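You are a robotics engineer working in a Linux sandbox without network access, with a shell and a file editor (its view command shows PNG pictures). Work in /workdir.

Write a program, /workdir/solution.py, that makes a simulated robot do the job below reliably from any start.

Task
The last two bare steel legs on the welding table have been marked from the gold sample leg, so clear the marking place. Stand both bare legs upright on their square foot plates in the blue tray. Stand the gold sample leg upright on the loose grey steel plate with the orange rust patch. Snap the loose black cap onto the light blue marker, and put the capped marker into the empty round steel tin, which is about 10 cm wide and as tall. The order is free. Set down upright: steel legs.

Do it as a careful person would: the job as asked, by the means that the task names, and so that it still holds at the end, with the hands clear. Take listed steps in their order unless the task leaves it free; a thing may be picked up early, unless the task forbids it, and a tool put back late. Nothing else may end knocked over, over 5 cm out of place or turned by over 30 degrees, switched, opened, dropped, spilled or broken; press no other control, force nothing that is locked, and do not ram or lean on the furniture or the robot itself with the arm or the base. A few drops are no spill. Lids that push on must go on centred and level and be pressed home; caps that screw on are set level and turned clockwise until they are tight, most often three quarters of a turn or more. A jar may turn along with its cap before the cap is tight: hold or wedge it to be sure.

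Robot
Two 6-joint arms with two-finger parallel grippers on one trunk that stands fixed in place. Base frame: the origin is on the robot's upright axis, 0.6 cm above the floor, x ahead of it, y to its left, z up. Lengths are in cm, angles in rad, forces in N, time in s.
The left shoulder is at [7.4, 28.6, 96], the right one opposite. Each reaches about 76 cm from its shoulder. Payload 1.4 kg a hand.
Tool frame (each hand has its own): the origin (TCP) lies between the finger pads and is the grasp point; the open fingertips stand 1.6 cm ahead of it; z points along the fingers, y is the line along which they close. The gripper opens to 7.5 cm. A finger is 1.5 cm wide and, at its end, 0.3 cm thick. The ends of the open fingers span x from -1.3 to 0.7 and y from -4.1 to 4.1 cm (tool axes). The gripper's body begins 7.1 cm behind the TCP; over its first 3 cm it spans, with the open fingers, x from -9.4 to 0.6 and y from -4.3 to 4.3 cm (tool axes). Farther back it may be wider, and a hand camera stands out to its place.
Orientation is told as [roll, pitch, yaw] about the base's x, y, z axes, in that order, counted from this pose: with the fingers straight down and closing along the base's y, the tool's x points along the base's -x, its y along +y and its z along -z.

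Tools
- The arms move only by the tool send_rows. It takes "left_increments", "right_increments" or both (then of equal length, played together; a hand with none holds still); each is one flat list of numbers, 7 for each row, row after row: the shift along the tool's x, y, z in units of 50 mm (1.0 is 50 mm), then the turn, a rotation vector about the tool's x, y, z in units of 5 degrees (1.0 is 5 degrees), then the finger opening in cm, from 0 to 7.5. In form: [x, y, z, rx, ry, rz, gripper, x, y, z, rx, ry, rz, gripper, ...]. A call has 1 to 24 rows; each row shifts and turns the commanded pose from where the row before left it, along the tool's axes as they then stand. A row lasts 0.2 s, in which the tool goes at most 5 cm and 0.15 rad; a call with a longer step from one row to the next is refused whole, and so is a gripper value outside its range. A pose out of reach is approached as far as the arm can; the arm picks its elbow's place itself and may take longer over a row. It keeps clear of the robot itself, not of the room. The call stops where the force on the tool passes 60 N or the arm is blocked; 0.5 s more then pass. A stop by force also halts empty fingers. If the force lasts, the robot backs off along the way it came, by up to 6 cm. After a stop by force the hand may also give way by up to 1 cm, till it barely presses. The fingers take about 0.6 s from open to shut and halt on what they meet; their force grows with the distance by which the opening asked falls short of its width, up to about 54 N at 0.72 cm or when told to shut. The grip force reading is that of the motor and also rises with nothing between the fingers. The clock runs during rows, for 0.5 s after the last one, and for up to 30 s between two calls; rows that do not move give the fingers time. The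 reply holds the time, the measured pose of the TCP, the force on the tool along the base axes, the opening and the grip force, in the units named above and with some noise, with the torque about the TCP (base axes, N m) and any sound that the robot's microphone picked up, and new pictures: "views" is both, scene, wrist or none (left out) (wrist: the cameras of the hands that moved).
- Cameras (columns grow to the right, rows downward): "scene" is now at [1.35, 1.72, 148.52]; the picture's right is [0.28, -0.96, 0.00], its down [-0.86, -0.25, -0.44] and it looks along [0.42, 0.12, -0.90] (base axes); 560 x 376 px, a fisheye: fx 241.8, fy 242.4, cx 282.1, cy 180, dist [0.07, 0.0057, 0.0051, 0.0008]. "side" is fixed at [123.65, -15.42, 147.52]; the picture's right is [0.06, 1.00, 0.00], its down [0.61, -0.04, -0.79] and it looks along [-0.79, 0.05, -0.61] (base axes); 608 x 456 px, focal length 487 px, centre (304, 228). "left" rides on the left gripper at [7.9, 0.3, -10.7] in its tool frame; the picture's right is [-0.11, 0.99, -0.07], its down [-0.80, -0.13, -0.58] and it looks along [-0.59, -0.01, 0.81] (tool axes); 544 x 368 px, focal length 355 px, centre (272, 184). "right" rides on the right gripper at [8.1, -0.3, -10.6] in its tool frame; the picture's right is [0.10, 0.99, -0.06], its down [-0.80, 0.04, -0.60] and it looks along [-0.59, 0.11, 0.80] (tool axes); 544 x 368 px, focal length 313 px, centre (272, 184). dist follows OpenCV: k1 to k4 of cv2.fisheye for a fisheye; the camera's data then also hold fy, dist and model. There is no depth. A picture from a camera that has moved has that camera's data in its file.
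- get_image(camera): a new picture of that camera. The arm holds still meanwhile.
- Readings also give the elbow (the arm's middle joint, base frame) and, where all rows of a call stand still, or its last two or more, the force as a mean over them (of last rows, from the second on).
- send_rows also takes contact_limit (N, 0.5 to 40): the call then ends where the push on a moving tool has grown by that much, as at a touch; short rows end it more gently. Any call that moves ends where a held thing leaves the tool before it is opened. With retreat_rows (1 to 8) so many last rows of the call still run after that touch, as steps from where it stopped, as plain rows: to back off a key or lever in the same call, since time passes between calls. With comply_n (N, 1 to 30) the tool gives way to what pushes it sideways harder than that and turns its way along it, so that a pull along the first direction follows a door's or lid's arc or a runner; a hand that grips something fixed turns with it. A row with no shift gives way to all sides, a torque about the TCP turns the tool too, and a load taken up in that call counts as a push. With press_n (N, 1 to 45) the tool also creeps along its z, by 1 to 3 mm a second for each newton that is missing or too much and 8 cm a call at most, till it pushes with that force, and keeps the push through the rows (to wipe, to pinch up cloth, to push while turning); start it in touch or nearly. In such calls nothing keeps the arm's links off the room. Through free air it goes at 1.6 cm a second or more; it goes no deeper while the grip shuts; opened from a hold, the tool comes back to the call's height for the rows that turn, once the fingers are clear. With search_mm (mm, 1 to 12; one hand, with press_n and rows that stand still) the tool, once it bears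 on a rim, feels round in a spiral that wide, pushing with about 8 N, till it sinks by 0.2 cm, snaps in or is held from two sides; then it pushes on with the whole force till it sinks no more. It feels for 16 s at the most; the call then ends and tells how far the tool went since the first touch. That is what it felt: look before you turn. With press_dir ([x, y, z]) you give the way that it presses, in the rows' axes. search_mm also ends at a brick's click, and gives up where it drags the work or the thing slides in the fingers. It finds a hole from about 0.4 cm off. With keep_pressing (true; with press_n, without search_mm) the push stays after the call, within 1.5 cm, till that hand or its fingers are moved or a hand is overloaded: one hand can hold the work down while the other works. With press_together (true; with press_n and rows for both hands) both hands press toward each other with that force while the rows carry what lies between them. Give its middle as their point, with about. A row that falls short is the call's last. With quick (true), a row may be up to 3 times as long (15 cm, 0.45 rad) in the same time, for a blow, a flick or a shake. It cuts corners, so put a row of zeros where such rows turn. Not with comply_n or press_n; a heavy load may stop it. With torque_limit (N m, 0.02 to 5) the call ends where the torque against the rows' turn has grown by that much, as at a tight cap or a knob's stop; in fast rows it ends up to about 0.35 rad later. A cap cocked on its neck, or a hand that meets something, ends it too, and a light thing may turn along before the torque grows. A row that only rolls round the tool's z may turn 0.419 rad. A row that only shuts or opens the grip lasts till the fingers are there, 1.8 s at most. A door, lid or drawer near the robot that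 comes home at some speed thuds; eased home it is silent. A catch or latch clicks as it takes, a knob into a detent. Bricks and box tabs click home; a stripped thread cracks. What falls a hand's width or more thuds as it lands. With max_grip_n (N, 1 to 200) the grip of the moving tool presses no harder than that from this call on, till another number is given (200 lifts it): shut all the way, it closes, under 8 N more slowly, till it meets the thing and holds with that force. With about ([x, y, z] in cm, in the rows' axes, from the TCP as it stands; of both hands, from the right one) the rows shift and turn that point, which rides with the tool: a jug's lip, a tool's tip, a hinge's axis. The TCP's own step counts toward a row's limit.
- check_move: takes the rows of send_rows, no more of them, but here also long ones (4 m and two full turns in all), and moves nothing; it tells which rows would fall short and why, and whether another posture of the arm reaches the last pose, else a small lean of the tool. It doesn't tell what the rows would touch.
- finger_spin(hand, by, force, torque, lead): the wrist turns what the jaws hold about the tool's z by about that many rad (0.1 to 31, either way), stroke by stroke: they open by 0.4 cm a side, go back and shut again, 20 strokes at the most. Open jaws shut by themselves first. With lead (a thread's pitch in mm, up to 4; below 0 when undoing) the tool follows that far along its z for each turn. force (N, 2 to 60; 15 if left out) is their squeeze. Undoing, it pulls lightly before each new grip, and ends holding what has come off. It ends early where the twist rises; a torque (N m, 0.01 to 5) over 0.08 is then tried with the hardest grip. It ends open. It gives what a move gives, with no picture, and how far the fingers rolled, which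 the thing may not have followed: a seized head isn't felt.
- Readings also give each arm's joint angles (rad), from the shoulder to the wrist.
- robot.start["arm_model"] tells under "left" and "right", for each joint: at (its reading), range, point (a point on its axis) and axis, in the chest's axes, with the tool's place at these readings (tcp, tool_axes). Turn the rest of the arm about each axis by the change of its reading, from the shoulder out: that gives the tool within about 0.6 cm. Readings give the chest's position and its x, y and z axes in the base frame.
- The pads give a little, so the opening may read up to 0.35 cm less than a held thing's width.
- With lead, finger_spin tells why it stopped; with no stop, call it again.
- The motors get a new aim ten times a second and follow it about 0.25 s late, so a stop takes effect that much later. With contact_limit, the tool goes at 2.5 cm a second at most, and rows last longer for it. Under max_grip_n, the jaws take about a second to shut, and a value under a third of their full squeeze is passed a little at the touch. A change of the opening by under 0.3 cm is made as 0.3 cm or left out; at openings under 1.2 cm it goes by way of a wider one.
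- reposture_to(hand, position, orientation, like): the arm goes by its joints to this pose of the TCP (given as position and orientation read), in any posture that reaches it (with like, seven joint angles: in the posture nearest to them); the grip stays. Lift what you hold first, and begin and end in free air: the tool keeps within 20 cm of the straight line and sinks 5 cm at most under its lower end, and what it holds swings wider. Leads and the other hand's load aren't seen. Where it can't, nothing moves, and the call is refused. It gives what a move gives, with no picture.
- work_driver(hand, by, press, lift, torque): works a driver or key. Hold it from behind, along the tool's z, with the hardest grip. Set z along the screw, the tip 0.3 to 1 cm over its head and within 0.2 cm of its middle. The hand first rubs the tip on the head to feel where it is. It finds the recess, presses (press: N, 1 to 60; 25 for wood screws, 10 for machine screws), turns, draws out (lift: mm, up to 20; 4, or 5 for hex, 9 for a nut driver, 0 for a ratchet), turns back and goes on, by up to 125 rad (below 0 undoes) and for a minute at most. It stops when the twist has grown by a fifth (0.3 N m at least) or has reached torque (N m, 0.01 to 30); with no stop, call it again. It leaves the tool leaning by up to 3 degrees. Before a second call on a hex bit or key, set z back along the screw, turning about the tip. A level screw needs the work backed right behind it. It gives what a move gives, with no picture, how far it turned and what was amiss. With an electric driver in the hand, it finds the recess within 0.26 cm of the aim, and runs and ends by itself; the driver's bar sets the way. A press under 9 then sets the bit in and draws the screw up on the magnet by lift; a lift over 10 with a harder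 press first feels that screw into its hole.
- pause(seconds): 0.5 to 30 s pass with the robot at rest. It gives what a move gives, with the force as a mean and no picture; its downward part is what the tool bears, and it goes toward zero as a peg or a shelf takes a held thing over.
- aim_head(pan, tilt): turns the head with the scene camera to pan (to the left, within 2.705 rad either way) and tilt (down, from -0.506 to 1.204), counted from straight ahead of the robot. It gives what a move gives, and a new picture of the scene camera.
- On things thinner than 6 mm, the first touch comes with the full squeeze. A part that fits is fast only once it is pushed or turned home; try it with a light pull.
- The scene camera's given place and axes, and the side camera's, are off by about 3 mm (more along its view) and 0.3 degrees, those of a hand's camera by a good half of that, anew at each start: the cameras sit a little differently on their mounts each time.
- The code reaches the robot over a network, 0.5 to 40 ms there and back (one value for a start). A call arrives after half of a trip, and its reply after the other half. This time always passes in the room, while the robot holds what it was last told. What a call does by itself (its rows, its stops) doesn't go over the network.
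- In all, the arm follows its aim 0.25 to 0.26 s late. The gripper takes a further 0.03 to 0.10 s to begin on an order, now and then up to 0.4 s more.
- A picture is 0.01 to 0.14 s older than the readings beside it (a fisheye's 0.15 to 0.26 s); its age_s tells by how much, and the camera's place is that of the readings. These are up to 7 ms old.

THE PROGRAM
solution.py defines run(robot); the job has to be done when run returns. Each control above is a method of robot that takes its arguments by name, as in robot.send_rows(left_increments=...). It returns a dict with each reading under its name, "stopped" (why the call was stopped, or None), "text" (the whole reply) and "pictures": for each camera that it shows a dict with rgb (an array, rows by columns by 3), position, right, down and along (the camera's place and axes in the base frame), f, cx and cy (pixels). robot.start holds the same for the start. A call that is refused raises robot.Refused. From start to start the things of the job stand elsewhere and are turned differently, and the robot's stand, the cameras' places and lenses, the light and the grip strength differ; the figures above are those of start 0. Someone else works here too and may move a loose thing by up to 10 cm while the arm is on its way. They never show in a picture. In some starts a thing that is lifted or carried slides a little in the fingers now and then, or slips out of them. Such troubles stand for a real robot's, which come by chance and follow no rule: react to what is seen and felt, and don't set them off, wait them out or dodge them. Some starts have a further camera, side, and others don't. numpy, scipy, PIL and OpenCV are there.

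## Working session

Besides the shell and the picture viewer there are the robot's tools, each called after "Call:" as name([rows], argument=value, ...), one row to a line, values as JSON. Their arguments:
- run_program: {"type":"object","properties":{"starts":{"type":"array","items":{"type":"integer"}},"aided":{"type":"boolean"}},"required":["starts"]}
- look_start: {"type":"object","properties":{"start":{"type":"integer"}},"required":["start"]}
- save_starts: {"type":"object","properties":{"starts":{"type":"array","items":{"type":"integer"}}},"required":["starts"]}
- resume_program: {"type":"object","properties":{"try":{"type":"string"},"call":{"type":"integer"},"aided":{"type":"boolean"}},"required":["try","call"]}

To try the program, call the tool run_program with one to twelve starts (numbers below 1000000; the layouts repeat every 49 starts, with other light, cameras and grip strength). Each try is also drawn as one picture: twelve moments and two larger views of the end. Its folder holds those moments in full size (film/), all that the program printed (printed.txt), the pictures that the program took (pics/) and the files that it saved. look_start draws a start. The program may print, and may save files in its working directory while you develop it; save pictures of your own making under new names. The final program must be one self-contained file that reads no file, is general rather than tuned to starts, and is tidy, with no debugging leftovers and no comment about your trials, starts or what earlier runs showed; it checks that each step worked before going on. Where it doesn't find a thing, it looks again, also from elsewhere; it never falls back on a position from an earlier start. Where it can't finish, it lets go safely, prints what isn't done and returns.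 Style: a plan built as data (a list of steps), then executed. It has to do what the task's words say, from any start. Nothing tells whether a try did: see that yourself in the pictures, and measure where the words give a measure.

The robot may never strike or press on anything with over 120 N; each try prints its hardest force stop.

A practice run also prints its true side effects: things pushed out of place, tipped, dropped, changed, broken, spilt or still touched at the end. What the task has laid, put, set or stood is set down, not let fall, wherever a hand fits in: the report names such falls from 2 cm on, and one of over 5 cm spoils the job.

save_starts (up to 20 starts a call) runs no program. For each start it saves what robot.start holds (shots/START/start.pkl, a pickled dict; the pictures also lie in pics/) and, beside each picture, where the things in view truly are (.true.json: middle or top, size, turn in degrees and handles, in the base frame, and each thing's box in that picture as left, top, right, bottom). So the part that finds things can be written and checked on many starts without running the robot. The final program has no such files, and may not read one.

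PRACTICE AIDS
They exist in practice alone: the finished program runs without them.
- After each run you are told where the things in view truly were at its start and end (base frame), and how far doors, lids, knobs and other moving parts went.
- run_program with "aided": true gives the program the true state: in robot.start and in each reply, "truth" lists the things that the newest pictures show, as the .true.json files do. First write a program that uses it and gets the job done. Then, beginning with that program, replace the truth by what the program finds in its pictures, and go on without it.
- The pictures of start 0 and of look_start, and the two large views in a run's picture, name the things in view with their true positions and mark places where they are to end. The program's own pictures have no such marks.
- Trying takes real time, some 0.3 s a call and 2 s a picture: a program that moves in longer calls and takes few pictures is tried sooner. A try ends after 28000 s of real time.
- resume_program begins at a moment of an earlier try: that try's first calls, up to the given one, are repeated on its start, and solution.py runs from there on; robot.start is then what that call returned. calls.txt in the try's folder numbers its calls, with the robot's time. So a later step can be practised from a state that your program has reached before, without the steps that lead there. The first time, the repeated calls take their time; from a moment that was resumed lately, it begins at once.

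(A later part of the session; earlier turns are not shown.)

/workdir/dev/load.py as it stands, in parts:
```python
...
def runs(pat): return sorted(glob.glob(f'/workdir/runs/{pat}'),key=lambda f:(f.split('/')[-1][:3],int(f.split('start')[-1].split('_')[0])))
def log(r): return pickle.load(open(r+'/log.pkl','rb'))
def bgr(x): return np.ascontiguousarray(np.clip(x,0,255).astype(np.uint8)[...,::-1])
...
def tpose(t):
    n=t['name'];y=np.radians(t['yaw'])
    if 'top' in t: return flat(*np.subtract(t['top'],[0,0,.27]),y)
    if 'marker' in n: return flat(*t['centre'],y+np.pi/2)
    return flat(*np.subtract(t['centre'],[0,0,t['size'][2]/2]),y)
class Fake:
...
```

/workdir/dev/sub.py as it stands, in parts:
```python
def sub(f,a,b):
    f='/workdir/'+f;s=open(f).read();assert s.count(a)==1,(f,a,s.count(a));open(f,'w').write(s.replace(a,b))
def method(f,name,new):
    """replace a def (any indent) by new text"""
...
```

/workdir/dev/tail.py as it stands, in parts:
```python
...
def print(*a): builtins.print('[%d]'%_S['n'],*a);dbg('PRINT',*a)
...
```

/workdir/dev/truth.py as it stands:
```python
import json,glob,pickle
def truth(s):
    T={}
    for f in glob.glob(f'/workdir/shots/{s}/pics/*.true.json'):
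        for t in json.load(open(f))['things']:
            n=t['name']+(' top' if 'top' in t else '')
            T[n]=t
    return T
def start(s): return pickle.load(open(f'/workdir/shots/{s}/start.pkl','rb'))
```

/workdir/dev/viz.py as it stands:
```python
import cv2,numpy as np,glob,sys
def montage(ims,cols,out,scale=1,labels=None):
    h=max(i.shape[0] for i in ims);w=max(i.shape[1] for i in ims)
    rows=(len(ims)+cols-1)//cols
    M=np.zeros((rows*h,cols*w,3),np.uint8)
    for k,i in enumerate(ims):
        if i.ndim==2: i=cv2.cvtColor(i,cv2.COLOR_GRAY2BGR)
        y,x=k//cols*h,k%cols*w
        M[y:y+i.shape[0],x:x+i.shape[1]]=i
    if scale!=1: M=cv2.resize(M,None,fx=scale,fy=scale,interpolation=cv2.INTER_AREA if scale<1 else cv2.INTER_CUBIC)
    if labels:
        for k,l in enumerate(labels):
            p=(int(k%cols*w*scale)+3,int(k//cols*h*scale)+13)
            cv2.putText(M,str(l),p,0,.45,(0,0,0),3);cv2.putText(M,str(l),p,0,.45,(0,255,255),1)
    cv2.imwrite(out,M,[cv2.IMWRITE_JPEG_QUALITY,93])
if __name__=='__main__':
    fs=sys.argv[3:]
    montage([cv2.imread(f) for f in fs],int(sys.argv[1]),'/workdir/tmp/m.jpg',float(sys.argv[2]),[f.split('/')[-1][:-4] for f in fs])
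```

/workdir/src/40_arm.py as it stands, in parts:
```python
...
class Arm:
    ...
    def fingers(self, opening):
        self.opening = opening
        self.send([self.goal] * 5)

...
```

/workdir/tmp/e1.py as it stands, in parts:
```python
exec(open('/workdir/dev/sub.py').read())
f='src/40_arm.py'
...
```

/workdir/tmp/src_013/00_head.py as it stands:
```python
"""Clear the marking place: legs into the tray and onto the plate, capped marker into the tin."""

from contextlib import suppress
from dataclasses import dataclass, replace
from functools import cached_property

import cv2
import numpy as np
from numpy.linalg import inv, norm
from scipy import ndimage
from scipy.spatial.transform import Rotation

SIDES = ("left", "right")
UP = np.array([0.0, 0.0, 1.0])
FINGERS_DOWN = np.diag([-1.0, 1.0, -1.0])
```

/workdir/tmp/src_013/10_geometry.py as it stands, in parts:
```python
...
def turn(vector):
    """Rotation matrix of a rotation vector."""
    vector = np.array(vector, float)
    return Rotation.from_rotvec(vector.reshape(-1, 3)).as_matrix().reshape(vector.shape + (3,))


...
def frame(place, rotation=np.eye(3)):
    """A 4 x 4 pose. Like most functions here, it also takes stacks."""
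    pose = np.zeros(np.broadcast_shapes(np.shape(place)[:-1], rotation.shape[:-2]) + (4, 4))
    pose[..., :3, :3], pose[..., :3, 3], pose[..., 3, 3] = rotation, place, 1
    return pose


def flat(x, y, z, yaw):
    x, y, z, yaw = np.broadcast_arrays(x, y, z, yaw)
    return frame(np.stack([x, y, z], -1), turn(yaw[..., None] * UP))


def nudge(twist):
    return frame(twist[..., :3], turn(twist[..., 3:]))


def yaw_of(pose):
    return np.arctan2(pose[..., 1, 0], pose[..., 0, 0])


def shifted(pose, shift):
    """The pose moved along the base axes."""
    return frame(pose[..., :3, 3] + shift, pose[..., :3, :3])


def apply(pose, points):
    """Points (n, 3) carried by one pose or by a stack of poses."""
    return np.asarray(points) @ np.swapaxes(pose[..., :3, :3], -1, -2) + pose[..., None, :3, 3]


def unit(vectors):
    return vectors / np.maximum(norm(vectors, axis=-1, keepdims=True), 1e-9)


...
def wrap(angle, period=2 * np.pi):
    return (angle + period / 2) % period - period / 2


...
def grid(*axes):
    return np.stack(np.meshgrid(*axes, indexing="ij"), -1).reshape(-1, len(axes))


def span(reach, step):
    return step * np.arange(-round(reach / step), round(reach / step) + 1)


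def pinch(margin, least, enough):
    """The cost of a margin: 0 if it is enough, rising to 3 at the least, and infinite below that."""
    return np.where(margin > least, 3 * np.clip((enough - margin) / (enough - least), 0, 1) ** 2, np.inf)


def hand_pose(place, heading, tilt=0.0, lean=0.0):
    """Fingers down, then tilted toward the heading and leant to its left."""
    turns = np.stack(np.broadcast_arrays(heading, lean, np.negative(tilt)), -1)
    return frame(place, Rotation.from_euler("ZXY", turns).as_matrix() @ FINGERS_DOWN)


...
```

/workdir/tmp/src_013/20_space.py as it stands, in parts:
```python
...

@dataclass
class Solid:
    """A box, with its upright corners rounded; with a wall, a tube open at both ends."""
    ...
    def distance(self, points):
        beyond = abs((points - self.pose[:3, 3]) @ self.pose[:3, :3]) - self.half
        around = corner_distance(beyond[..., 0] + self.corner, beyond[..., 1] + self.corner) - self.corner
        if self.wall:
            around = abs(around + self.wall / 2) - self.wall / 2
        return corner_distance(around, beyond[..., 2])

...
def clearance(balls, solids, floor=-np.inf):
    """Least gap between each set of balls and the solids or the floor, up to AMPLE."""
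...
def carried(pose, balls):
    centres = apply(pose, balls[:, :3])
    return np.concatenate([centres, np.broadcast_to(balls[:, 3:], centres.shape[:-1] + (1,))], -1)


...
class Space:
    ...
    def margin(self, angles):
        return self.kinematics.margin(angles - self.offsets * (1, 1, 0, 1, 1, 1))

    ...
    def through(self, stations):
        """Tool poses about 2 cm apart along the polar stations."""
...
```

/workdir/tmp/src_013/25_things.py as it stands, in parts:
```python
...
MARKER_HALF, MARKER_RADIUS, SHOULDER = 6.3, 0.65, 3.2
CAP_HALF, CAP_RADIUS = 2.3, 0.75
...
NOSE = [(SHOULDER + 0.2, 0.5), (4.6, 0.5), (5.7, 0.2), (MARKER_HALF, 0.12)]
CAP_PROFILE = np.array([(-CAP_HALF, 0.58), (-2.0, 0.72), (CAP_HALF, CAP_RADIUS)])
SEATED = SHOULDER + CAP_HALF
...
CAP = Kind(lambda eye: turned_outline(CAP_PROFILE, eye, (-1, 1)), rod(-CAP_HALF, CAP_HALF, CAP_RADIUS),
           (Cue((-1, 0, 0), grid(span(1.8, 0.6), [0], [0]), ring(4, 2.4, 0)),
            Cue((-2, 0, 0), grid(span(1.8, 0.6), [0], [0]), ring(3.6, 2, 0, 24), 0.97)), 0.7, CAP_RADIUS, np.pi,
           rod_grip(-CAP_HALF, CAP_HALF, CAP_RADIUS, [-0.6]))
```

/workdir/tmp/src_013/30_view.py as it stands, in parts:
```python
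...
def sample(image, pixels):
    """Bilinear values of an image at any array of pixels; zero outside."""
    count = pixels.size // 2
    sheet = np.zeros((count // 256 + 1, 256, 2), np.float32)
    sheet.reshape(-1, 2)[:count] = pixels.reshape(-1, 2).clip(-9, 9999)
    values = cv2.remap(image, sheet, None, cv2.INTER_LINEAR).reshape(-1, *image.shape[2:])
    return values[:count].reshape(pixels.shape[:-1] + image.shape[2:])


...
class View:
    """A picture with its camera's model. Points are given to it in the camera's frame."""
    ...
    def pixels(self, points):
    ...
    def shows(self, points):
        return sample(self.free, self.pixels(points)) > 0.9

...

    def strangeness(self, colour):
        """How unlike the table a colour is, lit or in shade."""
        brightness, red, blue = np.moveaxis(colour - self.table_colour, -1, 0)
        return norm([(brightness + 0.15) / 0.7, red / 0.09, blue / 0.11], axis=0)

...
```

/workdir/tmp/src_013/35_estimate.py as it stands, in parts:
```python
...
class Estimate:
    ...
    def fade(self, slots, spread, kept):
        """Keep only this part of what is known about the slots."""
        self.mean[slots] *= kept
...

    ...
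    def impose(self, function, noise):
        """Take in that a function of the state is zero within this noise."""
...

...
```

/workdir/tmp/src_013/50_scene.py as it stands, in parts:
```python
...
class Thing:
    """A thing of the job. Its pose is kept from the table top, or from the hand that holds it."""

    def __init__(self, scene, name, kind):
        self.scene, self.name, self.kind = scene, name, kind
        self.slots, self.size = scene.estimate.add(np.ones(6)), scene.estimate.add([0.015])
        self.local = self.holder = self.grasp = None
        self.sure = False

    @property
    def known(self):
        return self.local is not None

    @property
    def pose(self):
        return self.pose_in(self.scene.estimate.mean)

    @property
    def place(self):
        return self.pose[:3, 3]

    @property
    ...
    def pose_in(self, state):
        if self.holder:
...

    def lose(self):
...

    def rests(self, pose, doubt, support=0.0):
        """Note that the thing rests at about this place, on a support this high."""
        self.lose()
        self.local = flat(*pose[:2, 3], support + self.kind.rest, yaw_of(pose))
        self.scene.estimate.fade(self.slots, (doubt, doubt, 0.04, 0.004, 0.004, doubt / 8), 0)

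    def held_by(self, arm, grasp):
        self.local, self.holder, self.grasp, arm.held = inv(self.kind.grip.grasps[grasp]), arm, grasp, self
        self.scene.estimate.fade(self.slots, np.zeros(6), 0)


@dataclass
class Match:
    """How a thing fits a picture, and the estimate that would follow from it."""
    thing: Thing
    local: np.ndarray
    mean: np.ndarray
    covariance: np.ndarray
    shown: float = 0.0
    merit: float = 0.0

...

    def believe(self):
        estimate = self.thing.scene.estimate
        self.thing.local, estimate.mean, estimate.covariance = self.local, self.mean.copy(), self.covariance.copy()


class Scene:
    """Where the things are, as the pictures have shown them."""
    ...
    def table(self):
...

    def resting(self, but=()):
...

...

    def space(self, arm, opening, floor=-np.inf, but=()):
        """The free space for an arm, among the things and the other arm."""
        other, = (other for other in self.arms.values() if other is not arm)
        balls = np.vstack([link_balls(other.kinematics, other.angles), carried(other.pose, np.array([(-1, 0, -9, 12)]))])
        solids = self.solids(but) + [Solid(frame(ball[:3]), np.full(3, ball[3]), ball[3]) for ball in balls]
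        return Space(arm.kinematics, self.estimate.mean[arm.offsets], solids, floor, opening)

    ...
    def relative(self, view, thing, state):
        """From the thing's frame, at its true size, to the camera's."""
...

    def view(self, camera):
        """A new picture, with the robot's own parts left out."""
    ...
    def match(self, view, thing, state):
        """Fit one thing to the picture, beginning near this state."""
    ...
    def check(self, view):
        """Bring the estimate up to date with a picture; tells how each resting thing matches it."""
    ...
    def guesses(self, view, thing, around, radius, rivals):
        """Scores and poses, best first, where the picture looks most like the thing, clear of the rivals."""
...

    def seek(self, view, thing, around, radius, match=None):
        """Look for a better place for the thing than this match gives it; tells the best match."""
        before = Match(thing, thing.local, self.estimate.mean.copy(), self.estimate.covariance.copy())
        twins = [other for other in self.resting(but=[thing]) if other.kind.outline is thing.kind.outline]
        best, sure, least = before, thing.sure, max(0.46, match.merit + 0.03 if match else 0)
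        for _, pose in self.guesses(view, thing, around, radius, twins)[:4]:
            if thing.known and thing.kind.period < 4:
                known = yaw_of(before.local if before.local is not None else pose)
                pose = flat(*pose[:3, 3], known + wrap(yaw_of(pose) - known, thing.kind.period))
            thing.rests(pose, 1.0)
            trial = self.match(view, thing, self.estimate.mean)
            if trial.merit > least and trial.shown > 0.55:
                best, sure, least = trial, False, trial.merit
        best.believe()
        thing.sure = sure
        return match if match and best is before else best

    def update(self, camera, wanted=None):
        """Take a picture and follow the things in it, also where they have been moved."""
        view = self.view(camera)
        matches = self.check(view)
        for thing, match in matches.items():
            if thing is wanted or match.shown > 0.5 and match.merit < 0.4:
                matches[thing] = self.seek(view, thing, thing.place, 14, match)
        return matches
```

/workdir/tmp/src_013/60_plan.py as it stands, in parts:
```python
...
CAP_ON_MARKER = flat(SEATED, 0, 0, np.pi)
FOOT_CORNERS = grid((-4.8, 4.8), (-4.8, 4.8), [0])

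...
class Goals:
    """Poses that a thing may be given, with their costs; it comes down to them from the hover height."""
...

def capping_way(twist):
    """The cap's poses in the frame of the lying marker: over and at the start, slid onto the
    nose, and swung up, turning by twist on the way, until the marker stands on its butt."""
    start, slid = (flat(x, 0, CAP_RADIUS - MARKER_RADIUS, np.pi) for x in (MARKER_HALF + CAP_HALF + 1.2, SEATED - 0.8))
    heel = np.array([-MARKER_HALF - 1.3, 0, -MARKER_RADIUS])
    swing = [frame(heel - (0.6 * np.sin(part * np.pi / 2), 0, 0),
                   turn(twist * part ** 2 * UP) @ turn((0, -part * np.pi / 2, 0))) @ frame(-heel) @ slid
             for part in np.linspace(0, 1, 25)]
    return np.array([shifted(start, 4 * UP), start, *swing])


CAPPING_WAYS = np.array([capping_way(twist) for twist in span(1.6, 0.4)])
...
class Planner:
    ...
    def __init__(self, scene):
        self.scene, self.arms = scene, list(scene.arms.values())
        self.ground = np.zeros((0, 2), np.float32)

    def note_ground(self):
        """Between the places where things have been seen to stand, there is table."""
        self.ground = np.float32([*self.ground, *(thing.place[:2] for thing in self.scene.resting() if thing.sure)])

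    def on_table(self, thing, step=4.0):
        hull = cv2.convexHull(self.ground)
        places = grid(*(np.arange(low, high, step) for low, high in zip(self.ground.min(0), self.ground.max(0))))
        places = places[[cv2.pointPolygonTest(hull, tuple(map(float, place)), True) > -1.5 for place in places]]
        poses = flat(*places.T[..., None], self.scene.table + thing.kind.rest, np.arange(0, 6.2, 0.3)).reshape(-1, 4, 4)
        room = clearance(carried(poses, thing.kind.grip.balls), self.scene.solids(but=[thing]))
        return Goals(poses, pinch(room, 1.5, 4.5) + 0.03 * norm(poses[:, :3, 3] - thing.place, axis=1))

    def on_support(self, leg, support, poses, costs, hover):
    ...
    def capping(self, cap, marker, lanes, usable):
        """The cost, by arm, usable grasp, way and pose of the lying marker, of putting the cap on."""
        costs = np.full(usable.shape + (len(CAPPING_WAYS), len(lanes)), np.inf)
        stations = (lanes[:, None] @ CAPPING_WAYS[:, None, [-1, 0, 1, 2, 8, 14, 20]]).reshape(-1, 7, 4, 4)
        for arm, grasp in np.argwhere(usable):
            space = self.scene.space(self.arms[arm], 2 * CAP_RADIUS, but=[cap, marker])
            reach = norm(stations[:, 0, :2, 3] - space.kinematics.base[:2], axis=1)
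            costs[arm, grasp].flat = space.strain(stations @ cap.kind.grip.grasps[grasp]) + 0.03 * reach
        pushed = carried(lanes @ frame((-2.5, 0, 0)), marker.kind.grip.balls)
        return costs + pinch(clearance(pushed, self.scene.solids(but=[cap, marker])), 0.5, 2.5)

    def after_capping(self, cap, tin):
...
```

View /workdir/tmp/m.jpg

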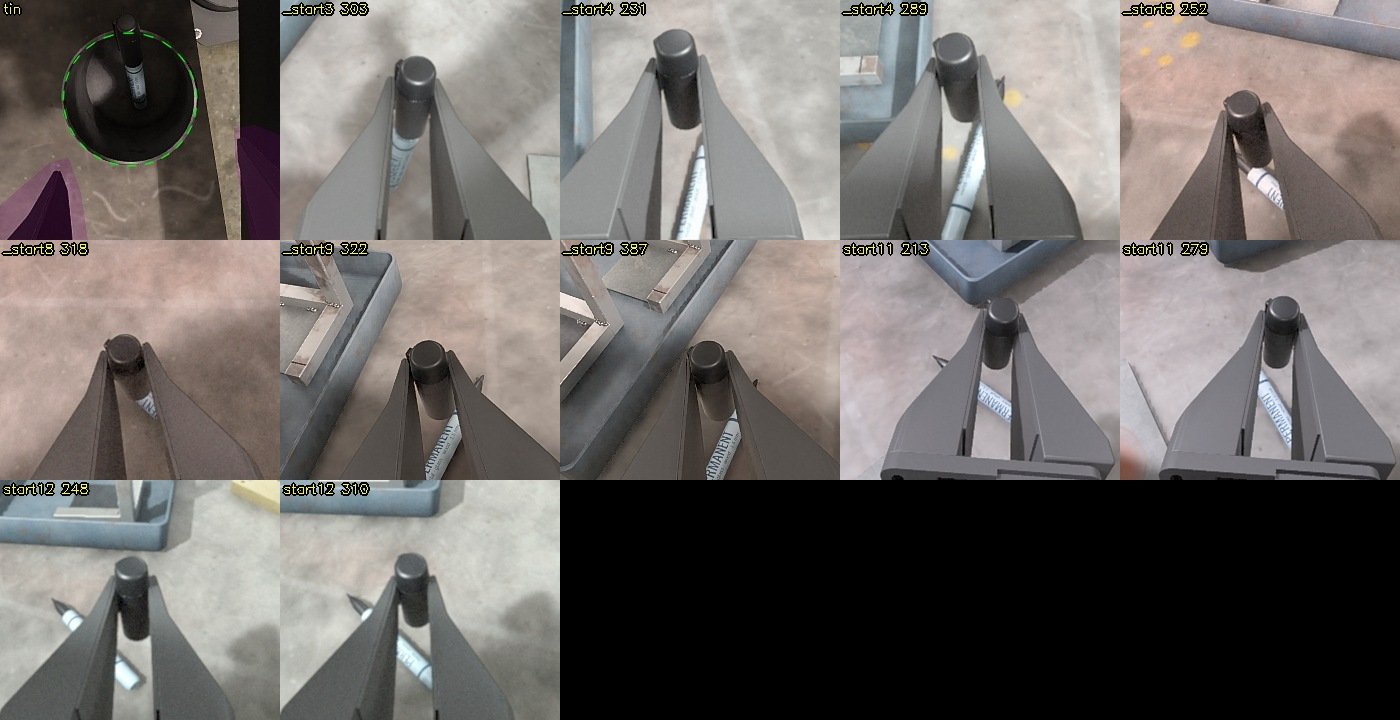

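```bash
cd /workdir && export OPENBLAS_NUM_THREADS=1 && cat > dev/t_cap2.py <<'E'
exec(open('/workdir/dev/load.py').read())
out=[]
for r in sum([runs(p) for p in sys.argv[2:]],[]):
    L=log(r);rd=dict(L[0][2]);T={}
    for i,(n,k,x) in enumerate(L):
        rd.update(x);T={t['name']:t for t in x.get('truth') or []}
        if n!='get_image' or k['camera'] not in SIDES: continue
        cam=k['camera'];p=x['pictures'][cam];t=T.get('marker cap')
        if not t or t.get('tilt')!=90 or rd[cam+'_finger_gap']<2.5: continue
        P=tpose(t);e=apply(inv(P),[p['position']])[0]
        if norm(e)>42: continue
        lk=Fake(L[0][2]);sc=Scene(lk,{'cap':CAP});lk.reading=dict(rd);c=sc.things['cap']
        sc.estimate.impose(lambda s:s[...,sc.height]+72-P[2,3]+.75,.1)
        v=sc.view(cam)
        if not v.shows(apply(inv(v.told_pose),[P[:3,3]]))[0]: continue
        m=sc.seek(v,c,P[:3,3],6)
        if not m.good or m.shown<.9: continue
        if abs(wrap(yaw_of(c.pose)-yaw_of(P)))>1.57: c.local=c.local@nudge(sc.estimate.mean[c.slots])@flat(0,0,0,np.pi);sc.estimate.mean[c.slots]=0
        if abs(wrap(yaw_of(c.pose)-yaw_of(P)))>.4: continue
        Q=c.pose;res=[]
        for f in (0,np.pi):
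            c.rests(Q@flat(0,0,0,f),.3);m=sc.match(v,c,sc.estimate.mean);res.append((m.merit,sc.relative(v,c,m.mean)))
        out.append(dict(run=r[-12:],i=i,cam=cam,p=p,res=res,t=t))
pickle.dump(out,open(sys.argv[1],'wb'));print(len(out))
E
(time python3 dev/t_cap2.py tmp/cap_a.pkl '013*' & python3 dev/t_cap2.py tmp/cap_b.pkl '006*' '010*' '012*'; wait) 2>&1 | tail
```

```text
20
134

real	1m12.466s
user	1m10.606s
sys	0m1.800s
```

```bash
cd /workdir && export OPENBLAS_NUM_THREADS=1 && cat > tmp/c2.py <<'E'
exec(open('/workdir/dev/load.py').read())
D=sum([pickle.load(open(f,'rb')) for f in glob.glob('tmp/cap_?.pkl')],[])
for d in D:
    R=d['res'][0][1];e=inv(R)[:3,3];d['ang']=np.degrees(np.arccos(unit(e)[0]));d['d']=norm(e);d['dm']=d['res'][0][0]-d['res'][1][0]
D.sort(key=lambda d:d['ang']);print(np.array([d['ang'] for d in D]).round());print('merit sign',np.mean([d['dm']>0 for d in D]))
ims=[];lab=[]
for d in [D[i] for i in np.r_[0:24,np.linspace(24,len(D)-1,24).astype(int)]]:
    v=View(d['cam'],d['p']);R=d['res'][0][1];q=v.pixels(apply(R,[(-2.3,0,0),(2.3,0,0)]));u=unit(q[1]-q[0]);s=v.focal[0]/R[2,3]/28
    M=np.c_[s*u,s*np.array([-u[1],u[0]])];M=np.c_[M,q.mean(0)-M@[87,45]]
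    im=cv2.warpAffine(bgr(d['p']['rgb']),M,(175,90),flags=cv2.INTER_CUBIC|cv2.WARP_INVERSE_MAP);ims.append((255*(im/255.)**.5).astype(np.uint8));lab.append('%d %.0f %s'%(d['ang'],d['d'],d['run'].split('start')[-1]))
montage(ims,8,'tmp/m.jpg',1,lab)
E
python3 tmp/c2.py
```

```text
[ 68.  68.  74.  81.  82.  82.  83.  85.  86.  86.  88.  88.  88.  88.  88.  88.  89.  89.  89.  89.  90.  90.  90.  90.  91.  91.  91.  92.  92.  92.  92.  92.  93.  93.  93.  93.  93.  93.  94.
  94.  96.  96.  96.  96.  96.  97.  97.  97.  97.  97.  97.  97.  97.  98.  98.  99.  99.  99. 100. 100. 100. 100. 100. 100. 100. 100. 101. 101. 101. 102. 102. 102. 102. 102. 102. 103. 103. 103.
 104. 104. 104. 104. 104. 104. 105. 105. 106. 108. 108. 108. 108. 109. 109. 109. 109. 109. 109. 109. 110. 110. 111. 112. 112. 112. 112. 113. 113. 114. 115. 115. 116. 117. 117. 118. 118. 118. 118.
 118. 119. 119. 119. 120. 120. 120. 121. 121. 121. 121. 122. 123. 123. 125. 125. 127. 129. 129. 129. 129. 133. 133. 133. 133. 133. 134. 135. 135. 135. 135. 136. 136. 140. 140. 141. 141.]
merit sign 0.7597402597402597
```

View /workdir/tmp/m.jpg

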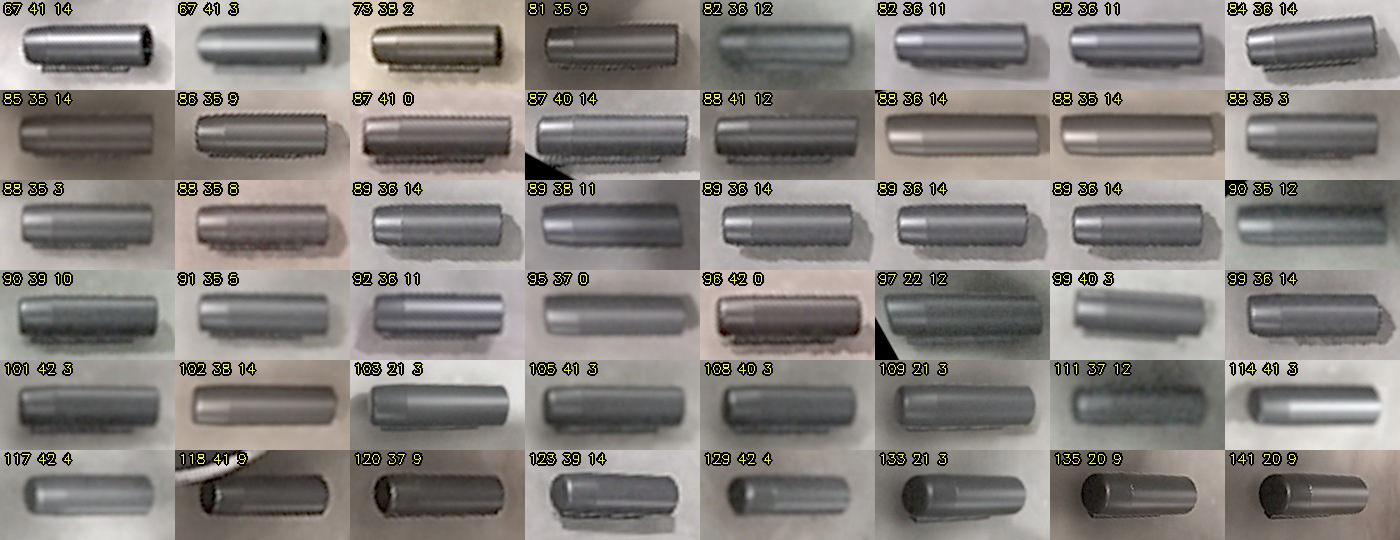

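```bash
cd /workdir && export OPENBLAS_NUM_THREADS=1 && cat > tmp/c3.py <<'E'
exec(open('/workdir/dev/load.py').read())
D=sum([pickle.load(open(f,'rb')) for f in glob.glob('tmp/cap_?.pkl')],[])
for d in D:
    d['v']=View(d['cam'],d['p']);e=inv(d['res'][0][1])[:3,3];d['ang']=np.degrees(np.arccos(unit(e)[0]));d['d']=norm(e)
def surf(v,R,xs,angs,r=.7):
    e=inv(R)[:3,3];x,a=grid(xs,np.arctan2(e[2],e[1])+angs).T
    return sample(v.colour[...,0].copy(),v.pixels(apply(R,np.c_[x,r*np.cos(a),r*np.sin(a)]))).reshape(len(xs),-1)
def f1(v,R,lo,hi,w):
    o=[surf(v,R,s*np.linspace(lo,hi,12),np.linspace(-w,w,7)) for s in(-1,1)]
    o=[ndimage.gaussian_filter(a,1).std(0).mean()+.01 for a in o];return np.log(o[0]/o[1])
def f2(v,R,lo,hi,w):
    m=surf(v,R,np.linspace(-.8,.8,12),np.linspace(-w,w,9)).mean(0)
    o=[abs(surf(v,R,s*np.linspace(lo,hi,6),np.linspace(-w,w,9)).mean(0)-m).mean()+.01 for s in(-1,1)];return np.log(o[0]/o[1])
def f3(v,R,lo,hi,w):
    o=[abs(surf(v,R,s*np.linspace(lo,hi,6),np.linspace(-w,w,11)).mean(0)-surf(v,R,s*np.linspace(.3,1,6),np.linspace(-w,w,11)).mean(0)).mean()+.01 for s in(-1,1)];return np.log(o[0]/o[1])
for f,a in [(f1,(.5,1.9,.6)),(f1,(.5,2.,.6)),(f2,(1.3,1.9,.6)),(f2,(1.4,2.,.6)),(f2,(1.4,1.9,1.)),(f2,(1.4,1.9,1.5)),(f3,(1.4,1.9,.6)),(f3,(1.4,1.9,1.)),(f3,(1.4,1.9,1.5)),(f3,(1.5,2.,1.5))]:
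    s=np.array([[f(d['v'],d['res'][0][1],*a),-f(d['v'],d['res'][1][1],*a)] for d in D])
    print(f.__name__,a,(s>0).mean(0),'mean %.2f sd %.2f'%(s.mean(),s.std()),[(int(D[i]['ang']),D[i]['run'].split('start')[-1],round(s[i].min(),1)) for i in np.argsort(s.min(1))[:5]])
E
python3 tmp/c3.py | sed 's/np.float32//g;s/np.float64//g'
```

```text
f1 (0.5, 1.9, 0.6) [0.99 0.99] mean 1.09 sd 0.45 [(117, '4', (-0.3)), (119, '8', (-0.1)), (118, '8', (0.0)), (121, '12', (0.2)), (116, '8', (0.3))]
f1 (0.5, 2.0, 0.6) [0.99 0.99] mean 1.08 sd 0.47 [(117, '4', (-0.4)), (118, '8', (0.1)), (132, '11', (0.1)), (119, '8', (0.2)), (104, '8', (0.2))]
f2 (1.3, 1.9, 0.6) [0.99 0.97] mean 1.01 sd 0.54 [(117, '4', (-0.3)), (109, '3', (-0.1)), (107, '3', (-0.1)), (116, '8', (-0.0)), (121, '12', (0.0))]
f2 (1.4, 2.0, 0.6) [0.98 0.98] mean 1.05 sd 0.54 [(117, '4', (-0.3)), (109, '3', (-0.2)), (107, '3', (-0.1)), (116, '8', (0.0)), (89, '11', (0.0))]
f2 (1.4, 1.9, 1.0) [0.99 0.98] mean 0.86 sd 0.47 [(116, '8', (-0.2)), (109, '3', (-0.2)), (89, '11', (-0.1)), (107, '3', (0.0)), (111, '9', (0.0))]
f2 (1.4, 1.9, 1.5) [0.94 0.9 ] mean 0.67 sd 0.47 [(117, '3', (-0.4)), (122, '3', (-0.4)), (109, '3', (-0.3)), (108, '3', (-0.3)), (121, '12', (-0.2))]
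f3 (1.4, 1.9, 0.6) [0.99 0.99] mean 1.31 sd 0.55 [(117, '4', (-0.2)), (118, '8', (0.1)), (116, '8', (0.2)), (121, '12', (0.3)), (89, '11', (0.3))]
f3 (1.4, 1.9, 1.0) [0.99 1.  ] mean 1.05 sd 0.47 [(118, '8', (-0.0)), (116, '8', (0.0)), (117, '4', (0.0)), (89, '11', (0.2)), (111, '9', (0.2))]
f3 (1.4, 1.9, 1.5) [0.97 0.95] mean 0.79 sd 0.51 [(115, '11', (-0.4)), (117, '3', (-0.4)), (109, '3', (-0.3)), (105, '3', (-0.1)), (97, '4', (-0.1))]
f3 (1.5, 2.0, 1.5) [0.96 0.93] mean 0.83 sd 0.54 [(117, '3', (-0.4)), (115, '11', (-0.4)), (109, '3', (-0.3)), (105, '3', (-0.2)), (121, '12', (-0.2))]
```

```bash
cd /workdir && cat > tmp/e2.py <<'E'
exec(open('/workdir/dev/sub.py').read())
sub('src/00_head.py',"from scipy.spatial.transform","from scipy.spatial import ConvexHull\nfrom scipy.spatial.transform")
f='src/20_space.py'
method(f,'through','''
    def from_polar(self, states):
        reach, azimuth, z, heading, tilt, lean = states.T
        x, y, _ = self.kinematics.base
        poses = hand_pose(np.c_[x + reach * np.cos(azimuth), y + reach * np.sin(azimuth), z],
                          heading + azimuth, tilt, lean)
        return shifted(poses, poses[:, :3, :3] @ self.kinematics.wrist * (-1, -1, 0))

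    def ways(self, start, goal, level, tries=300):
        """Ways with ever wider detours, round the arm's axis or by its joints. Level ones keep the tilt."""
        styles = [(self.polar, self.from_polar, (8, 0.25, 3, 0.6, 0, 0))] if level else [
            (self.polar, self.from_polar, (8, 0.25, 9, 0.5, 0.4, 0.1)),
            (self.kinematics.angles, self.kinematics.pose, (0.25, 0.25, -0.3, 0.3, 0.3, 0.4))]
        chance = np.random.default_rng(0)
        detours = chance.normal(size=(tries, 3, 6)) * 0.6 + chance.normal(size=(tries, 1, 6)) * 0.8
        detours[..., 2] = abs(detours[..., 2])
        for detour in detours * np.linspace(0, 1.6, tries)[:, None, None]:
            for to_state, to_poses, spread in styles:
                a, b = to_state(start), to_state(goal)
                yield through(np.vstack([a, a + np.outer((0.12, 0.5, 0.88), b - a) + detour * spread, b]), to_poses)
''')
method(f,'route','''
    def route(self, start, goal, gap, level=False):
        """A short way that keeps this gap, as tool poses, or None."""
        ends = np.array([start, goal])
        slack = min(0.03, self.margin(self.kinematics.angles(ends)).min() - 0.02)
        first, last = self.room(ends, self.kinematics.angles(ends))
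        for poses in self.ways(start, goal, level):
            angles = self.kinematics.angles(poses)
            if self.margin(angles).min() < slack or abs(np.diff(angles, axis=0)).max() > 0.35:
                continue
            growth = 0.07 * gap * np.arange(len(poses))
            needed = np.minimum(gap, np.minimum(first + growth, last + growth[::-1]) - 0.4)
            if (self.room(poses, angles) >= needed).all():
                return poses
        return None

    def lowered(self, poses, heights, gap):
        """The way sunk toward these heights wherever that leaves the gap; its end stays."""
        drops, free = np.zeros(len(poses)), np.arange(len(poses)) < len(poses) - 1
        for drop in np.arange(0.5, 6, 0.5):
            sunk = shifted(poses, -drop * UP)
            angles = self.kinematics.angles(sunk)
            free &= (sunk[:, 2, 3] > heights) & (self.margin(angles) > 0.03) & (self.room(sunk, angles) > gap)
            drops += 0.5 * free
        steps = abs(np.subtract.outer(range(len(poses)), range(len(poses))))
        return shifted(poses, np.outer(-(drops + 1.5 * steps).min(1), UP))
''')
sub(f,'''@dataclass
class Space:''','''def through(stations, to_poses):
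    """Tool poses about 2 cm apart along the stations, given in coordinates that to_poses reads."""
    def at(parts):
        return to_poses(np.transpose([np.interp(parts, range(len(stations)), column) for column in stations.T]))

    parts = np.linspace(0, len(stations) - 1, 17)
    steps = np.diff(at(parts), axis=0)
    lengths = np.cumsum([0, *np.maximum(norm(steps[:, :3, 3], axis=1), 20 * norm(steps[:, :3, :3], axis=(1, 2)))])
    return at(np.interp(np.linspace(0, lengths[-1], int(lengths[-1] / 2) + 2), lengths, parts))


@dataclass
class Space:''')
sub('src/25_things.py',"[(-CAP_HALF, 0.58), (-2.0, 0.72), (CAP_HALF, CAP_RADIUS)]","[(-CAP_HALF, 0.6), (-1.2, CAP_RADIUS), (CAP_HALF, CAP_RADIUS)]")
sub('src/30_view.py','''    def strangeness(self, colour):''','''    def taper(self, pose):
        """How much more the shading changes toward the -x end of a cap at this pose than toward the other."""
        _, y, z = inv(pose)[:3, 3]
        bands = np.linspace((-1.9, 1.4, -1.0, 0.3), (-1.4, 1.9, -0.3, 1.0), 6).T
        x, angle = grid(bands.ravel(), np.arctan2(z, y) + span(0.75, 0.15)).T
        skin = np.c_[x, 0.7 * np.cos(angle), 0.7 * np.sin(angle)]
        outer, inner = sample(self.colour, self.pixels(apply(pose, skin)))[:, 0].reshape(2, 2, 6, -1).mean(2)
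        behind, ahead = np.log(abs(outer - inner).mean(1) + 0.01)
        return behind - ahead

    def strangeness(self, colour):''')
f='src/50_scene.py'
sub(f,'''        self.local = self.holder = self.grasp = None
        self.sure = False
''','''        self.local = self.holder = self.grasp = self.last_seen = None
        self.sure, self.right_way_round = False, 0.0
''')
sub(f,'''    def rests(self, pose, doubt, support=0.0):
        """Note that the thing rests at about this place, on a support this high."""
        self.lose()
        self.local = flat(*pose[:2, 3], support + self.kind.rest, yaw_of(pose))
''','''    def rests(self, pose, doubt):
        """Note that the thing rests at about this place."""
        self.lose()
        self.local = flat(*pose[:2, 3], self.scene.floor_at(pose[:2, 3]) + self.kind.rest, yaw_of(pose))
''')
sub(f,'''        self.scene.estimate.fade(self.slots, np.zeros(6), 0)
''','''        self.scene.estimate.fade(self.slots, np.zeros(6), 0)

    def slid(self, distance):
        """Note that the thing hangs this much lower in the fingers."""
        self.local = inv(self.holder.pose) @ shifted(self.pose, -distance * UP)

    def weigh_direction(self, evidence):
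        """Take in how much a picture speaks for its lying this way round."""
        self.right_way_round = 0.4 * abs(self.right_way_round) + evidence
        if self.right_way_round < 0:
            self.rests(self.pose @ flat(0, 0, 0, np.pi), 0.3)
''')
sub(f,'''    def believe(self):''','''    @property
    def weight(self):
        return self.shown * (self.merit - 0.3)

    def believe(self):''')
sub(f,'''    def space(self, arm, opening''','''    def floor_at(self, place):
        """How far over the table a thing at this place stands."""
        foot = np.array([*place, self.table + 0.1])
        return max([thing.kind.floor for thing in self.resting() if thing.solids[-1].distance(foot) < 0.2], default=0)

    def intrudes(self, thing, state):
        """Whether the thing would reach into one whose place is sure."""
        solids = [solid for other in self.resting(but=[thing]) if other.sure for solid in other.solids]
        return bool(thing.kind.grip) and clearance(carried(thing.pose_in(state)[None], thing.kind.grip.balls), solids)[0] < -0.7

    def space(self, arm, opening''')
method(f,'seek','''
    def seek(self, view, thing, around, radius, match=None):
        """Look for a better place for the thing than this match gives it; tells the best match."""
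        before = Match(thing, thing.local, self.estimate.mean.copy(), self.estimate.covariance.copy())
        twins = [other for other in self.resting(but=[thing]) if other.kind.outline is thing.kind.outline]
        best, sure, least = before, thing.sure, match.weight + (0.06 if thing.sure else 0.03) if match else 0
        for _, pose in self.guesses(view, thing, around, radius, twins)[:4]:
            if before.local is not None:
                known = yaw_of(before.local)
                pose = flat(*pose[:3, 3], known + wrap(yaw_of(pose) - known, thing.kind.period))
            thing.rests(pose, 1.0)
            trial = self.match(view, thing, self.estimate.mean)
            if trial.merit > 0.46 and trial.shown > 0.55 and trial.weight > least and not self.intrudes(thing, trial.mean):
                best, sure, least = trial, False, trial.weight
        best.believe()
        thing.sure = sure
        return match if match and best is before else best
''')
method(f,'update','''
    def update(self, camera, wanted=None):
        """Take a picture and follow the things in it, also where they have been moved."""
        view = self.view(camera)
        matches = self.check(view)
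        for thing, match in matches.items():
            if thing is wanted or match.shown > 0.5 and match.merit < 0.4:
                match = matches[thing] = self.seek(view, thing, thing.place, 14, match)
            if thing.kind is CAP and match.good and match.shown > 0.9:
                relative = self.relative(view, thing, self.estimate.mean)
                if relative[2, 3] < 45:
                    thing.weigh_direction(view.taper(relative))
        return matches
''')
f='src/60_plan.py'
sub(f,"        self.ground = np.zeros((0, 2), np.float32)\n","        self.ground = None\n")
method(f,'note_ground','''
    def note_ground(self):
        """Between the places where the things have been seen to stand, there is table."""
        self.ground = ConvexHull([thing.place[:2] for thing in self.scene.resting()])

    def inland(self, points):
        """How far within the known ground the outermost of each set of points lies."""
        return -(points[..., :2] @ self.ground.equations[:, :2].T + self.ground.equations[:, 2]).max((-1, -2))
''')
method(f,'on_table','''
    def on_table(self, thing, step=4.0):
        places = grid(*(np.arange(low, high, step) for low, high in zip(self.ground.min_bound, self.ground.max_bound)))
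        poses = flat(*places.T[..., None], self.scene.table + thing.kind.rest, np.arange(0, 6.2, 0.3)).reshape(-1, 4, 4)
        poses = poses[self.inland(carried(poses, thing.kind.grip.balls)) > -thing.kind.core - 1]
        room = clearance(carried(poses, thing.kind.grip.balls), self.scene.solids(but=[thing]))
        return Goals(poses, pinch(room, 1.5, 4.5) + 0.03 * norm(poses[:, :3, 3] - thing.place, axis=1))
''')
sub(f,'''        return costs + pinch(clearance(pushed, self.scene.solids(but=[cap, marker])), 0.5, 2.5)
''','''        return (costs + pinch(clearance(pushed, self.scene.solids(but=[cap, marker])), 0.5, 2.5)
                + pinch(self.inland(apply(lanes, LANE_ENDS)), -4, 0))
''')
sub(f,"FOOT_CORNERS =","LANE_ENDS = grid((-MARKER_HALF - 3, MARKER_HALF + 5), [0], [0])\nFOOT_CORNERS =")
method(f,'capping_way','''
def capping_way(twist):
    """The cap's poses in the frame of the lying marker: over and at the start, slid onto the nose, and
    swung up, turning by twist on the way, until the marker stands. Its butt is kept pressed on the table."""
    start, slid = (flat(x, 0, CAP_RADIUS - MARKER_RADIUS, np.pi) for x in (MARKER_HALF + CAP_HALF + 1.2, SEATED - 0.8))
    heel = np.array([-MARKER_HALF - 1.3, 0, -MARKER_RADIUS])
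    swing = [frame(heel - (0.6 * np.sin(part * np.pi / 2), 0, 1.1 * min(5 * part, 1)),
                   turn(twist * part ** 2 * UP) @ turn((0, -part * np.pi / 2, 0))) @ frame(-heel) @ slid
             for part in np.linspace(0, 1, 25)]
    return np.array([shifted(start, 4 * UP), start, *swing])
''')
E
python3 tmp/e2.py; cat dev/t_plan.py
```

```text
exec(open('/workdir/dev/load.py').read())
from multiprocessing import Pool
def one(s):
    T={t['name']:tpose(t) for t in truth(s).values() if t['name'] in NAMES}
    for r in runs('0*'):
        if int(r.split('start')[-1].split('_')[0])%49==s and os.path.exists(r+'/log.pkl') and len(T)<8:
            for n,k,x in log(r):
                for t in x.get('truth') or []:
                    if t['name'] in NAMES: T.setdefault(t['name'],tpose(t))
    if len(T)<8: return '%d missing %s'%(s,set(NAMES)-set(T))
    sc=Scene(Fake(start(s)),NAMES);sc.estimate.mean[0]=T['quench tin'][2,3]-72;t0=time.time()
    for sd,a in sc.arms.items():
        az=1.6 if sd=='left' else -1.6;P=hand_pose(a.kinematics.base+(27*np.cos(az),27*np.sin(az),5),az,.25)
        sc.link.reading[sd+'_position']=P[:3,3];sc.link.reading[sd+'_orientation']=Rotation.from_matrix(P[:3,:3]@FINGERS_DOWN).as_euler('xyz')
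    for n,t in sc.things.items(): t.rests(T[n],.1);t.sure=True
    pl=Planner(sc);pl.note_ground();o='%2d'%s
    tray,tin,gold,plate,fresh,marked,marker,cap=sc.things.values()
    def move(t,G,fin=None):
        o=''
        for i in range(3):
            f=pl.leaving(t,G).min(-1,initial=np.inf);tk=pl.taking(t)
            a,g,stop=pl.choose(t,f);GG=stop or G
            c=pl.strain(a,t,g[None],GG)[0];i=c.argmin();gi=abs(t.kind.grip.grasps-g).sum((1,2)).argmin()
            t.rests(GG.poses[i],.1);o+=' %s t%.1f %.1f>%.1f'%(a.side[0],hand_turns(g)[1],tk[pl.arms.index(a),gi],c[i])
            if not stop: return o
        return o+' LOOP'
    def lane():
        fin=pl.leaving(cap,pl.in_tin(tin),CAP_ON_MARKER@CAP.grip.grasps).min(-1);tk=pl.taking(cap);rest=tk+np.minimum(fin,7)
        G=pl.on_table(marker,3.);G=Goals(G.poses,np.where(norm(G.poses[:,:3,3]-marker.place,axis=1)<25,G.costs,np.inf))
        c=(pl.capping(cap,marker,G.poses,np.isfinite(rest)).min(2)+rest[...,None]).min((0,1))
        o=move(marker,replace(G,costs=G.costs+c));c=pl.capping(cap,marker,marker.pose[None],np.isfinite(rest))[...,0];a,g,w=cheapest(c+rest[...,None],'x');c=c[...,w]
        return o+' w%d'%(w-4)+' cap %s h%.0f t%.1f %.1f %.1f %.1f at %s y%.1f'%('lr'[a],*hand_turns(CAP.grip.grasps[g])[:2],tk[a,g],c[a,g],fin[a,g],marker.place[:2].round(),yaw_of(marker.pose))
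    for f in (lambda:move(fresh,pl.sharing_tray(fresh,tray,marked)),lambda:move(marked,pl.in_tray(marked,tray)),lane,lambda:(marker.lose(),cap.lose(),move(gold,pl.on_plate(gold,plate)))[2]):
        try: o+=' |'+f()
        except Setback as e: o+=' | FAIL '+str(e)[12:]
    return o+' %ds'%(time.time()-t0)
for o in Pool(2).imap(one,[int(a) for a in sys.argv[1:]] or range(49)): print(o,flush=True)
```

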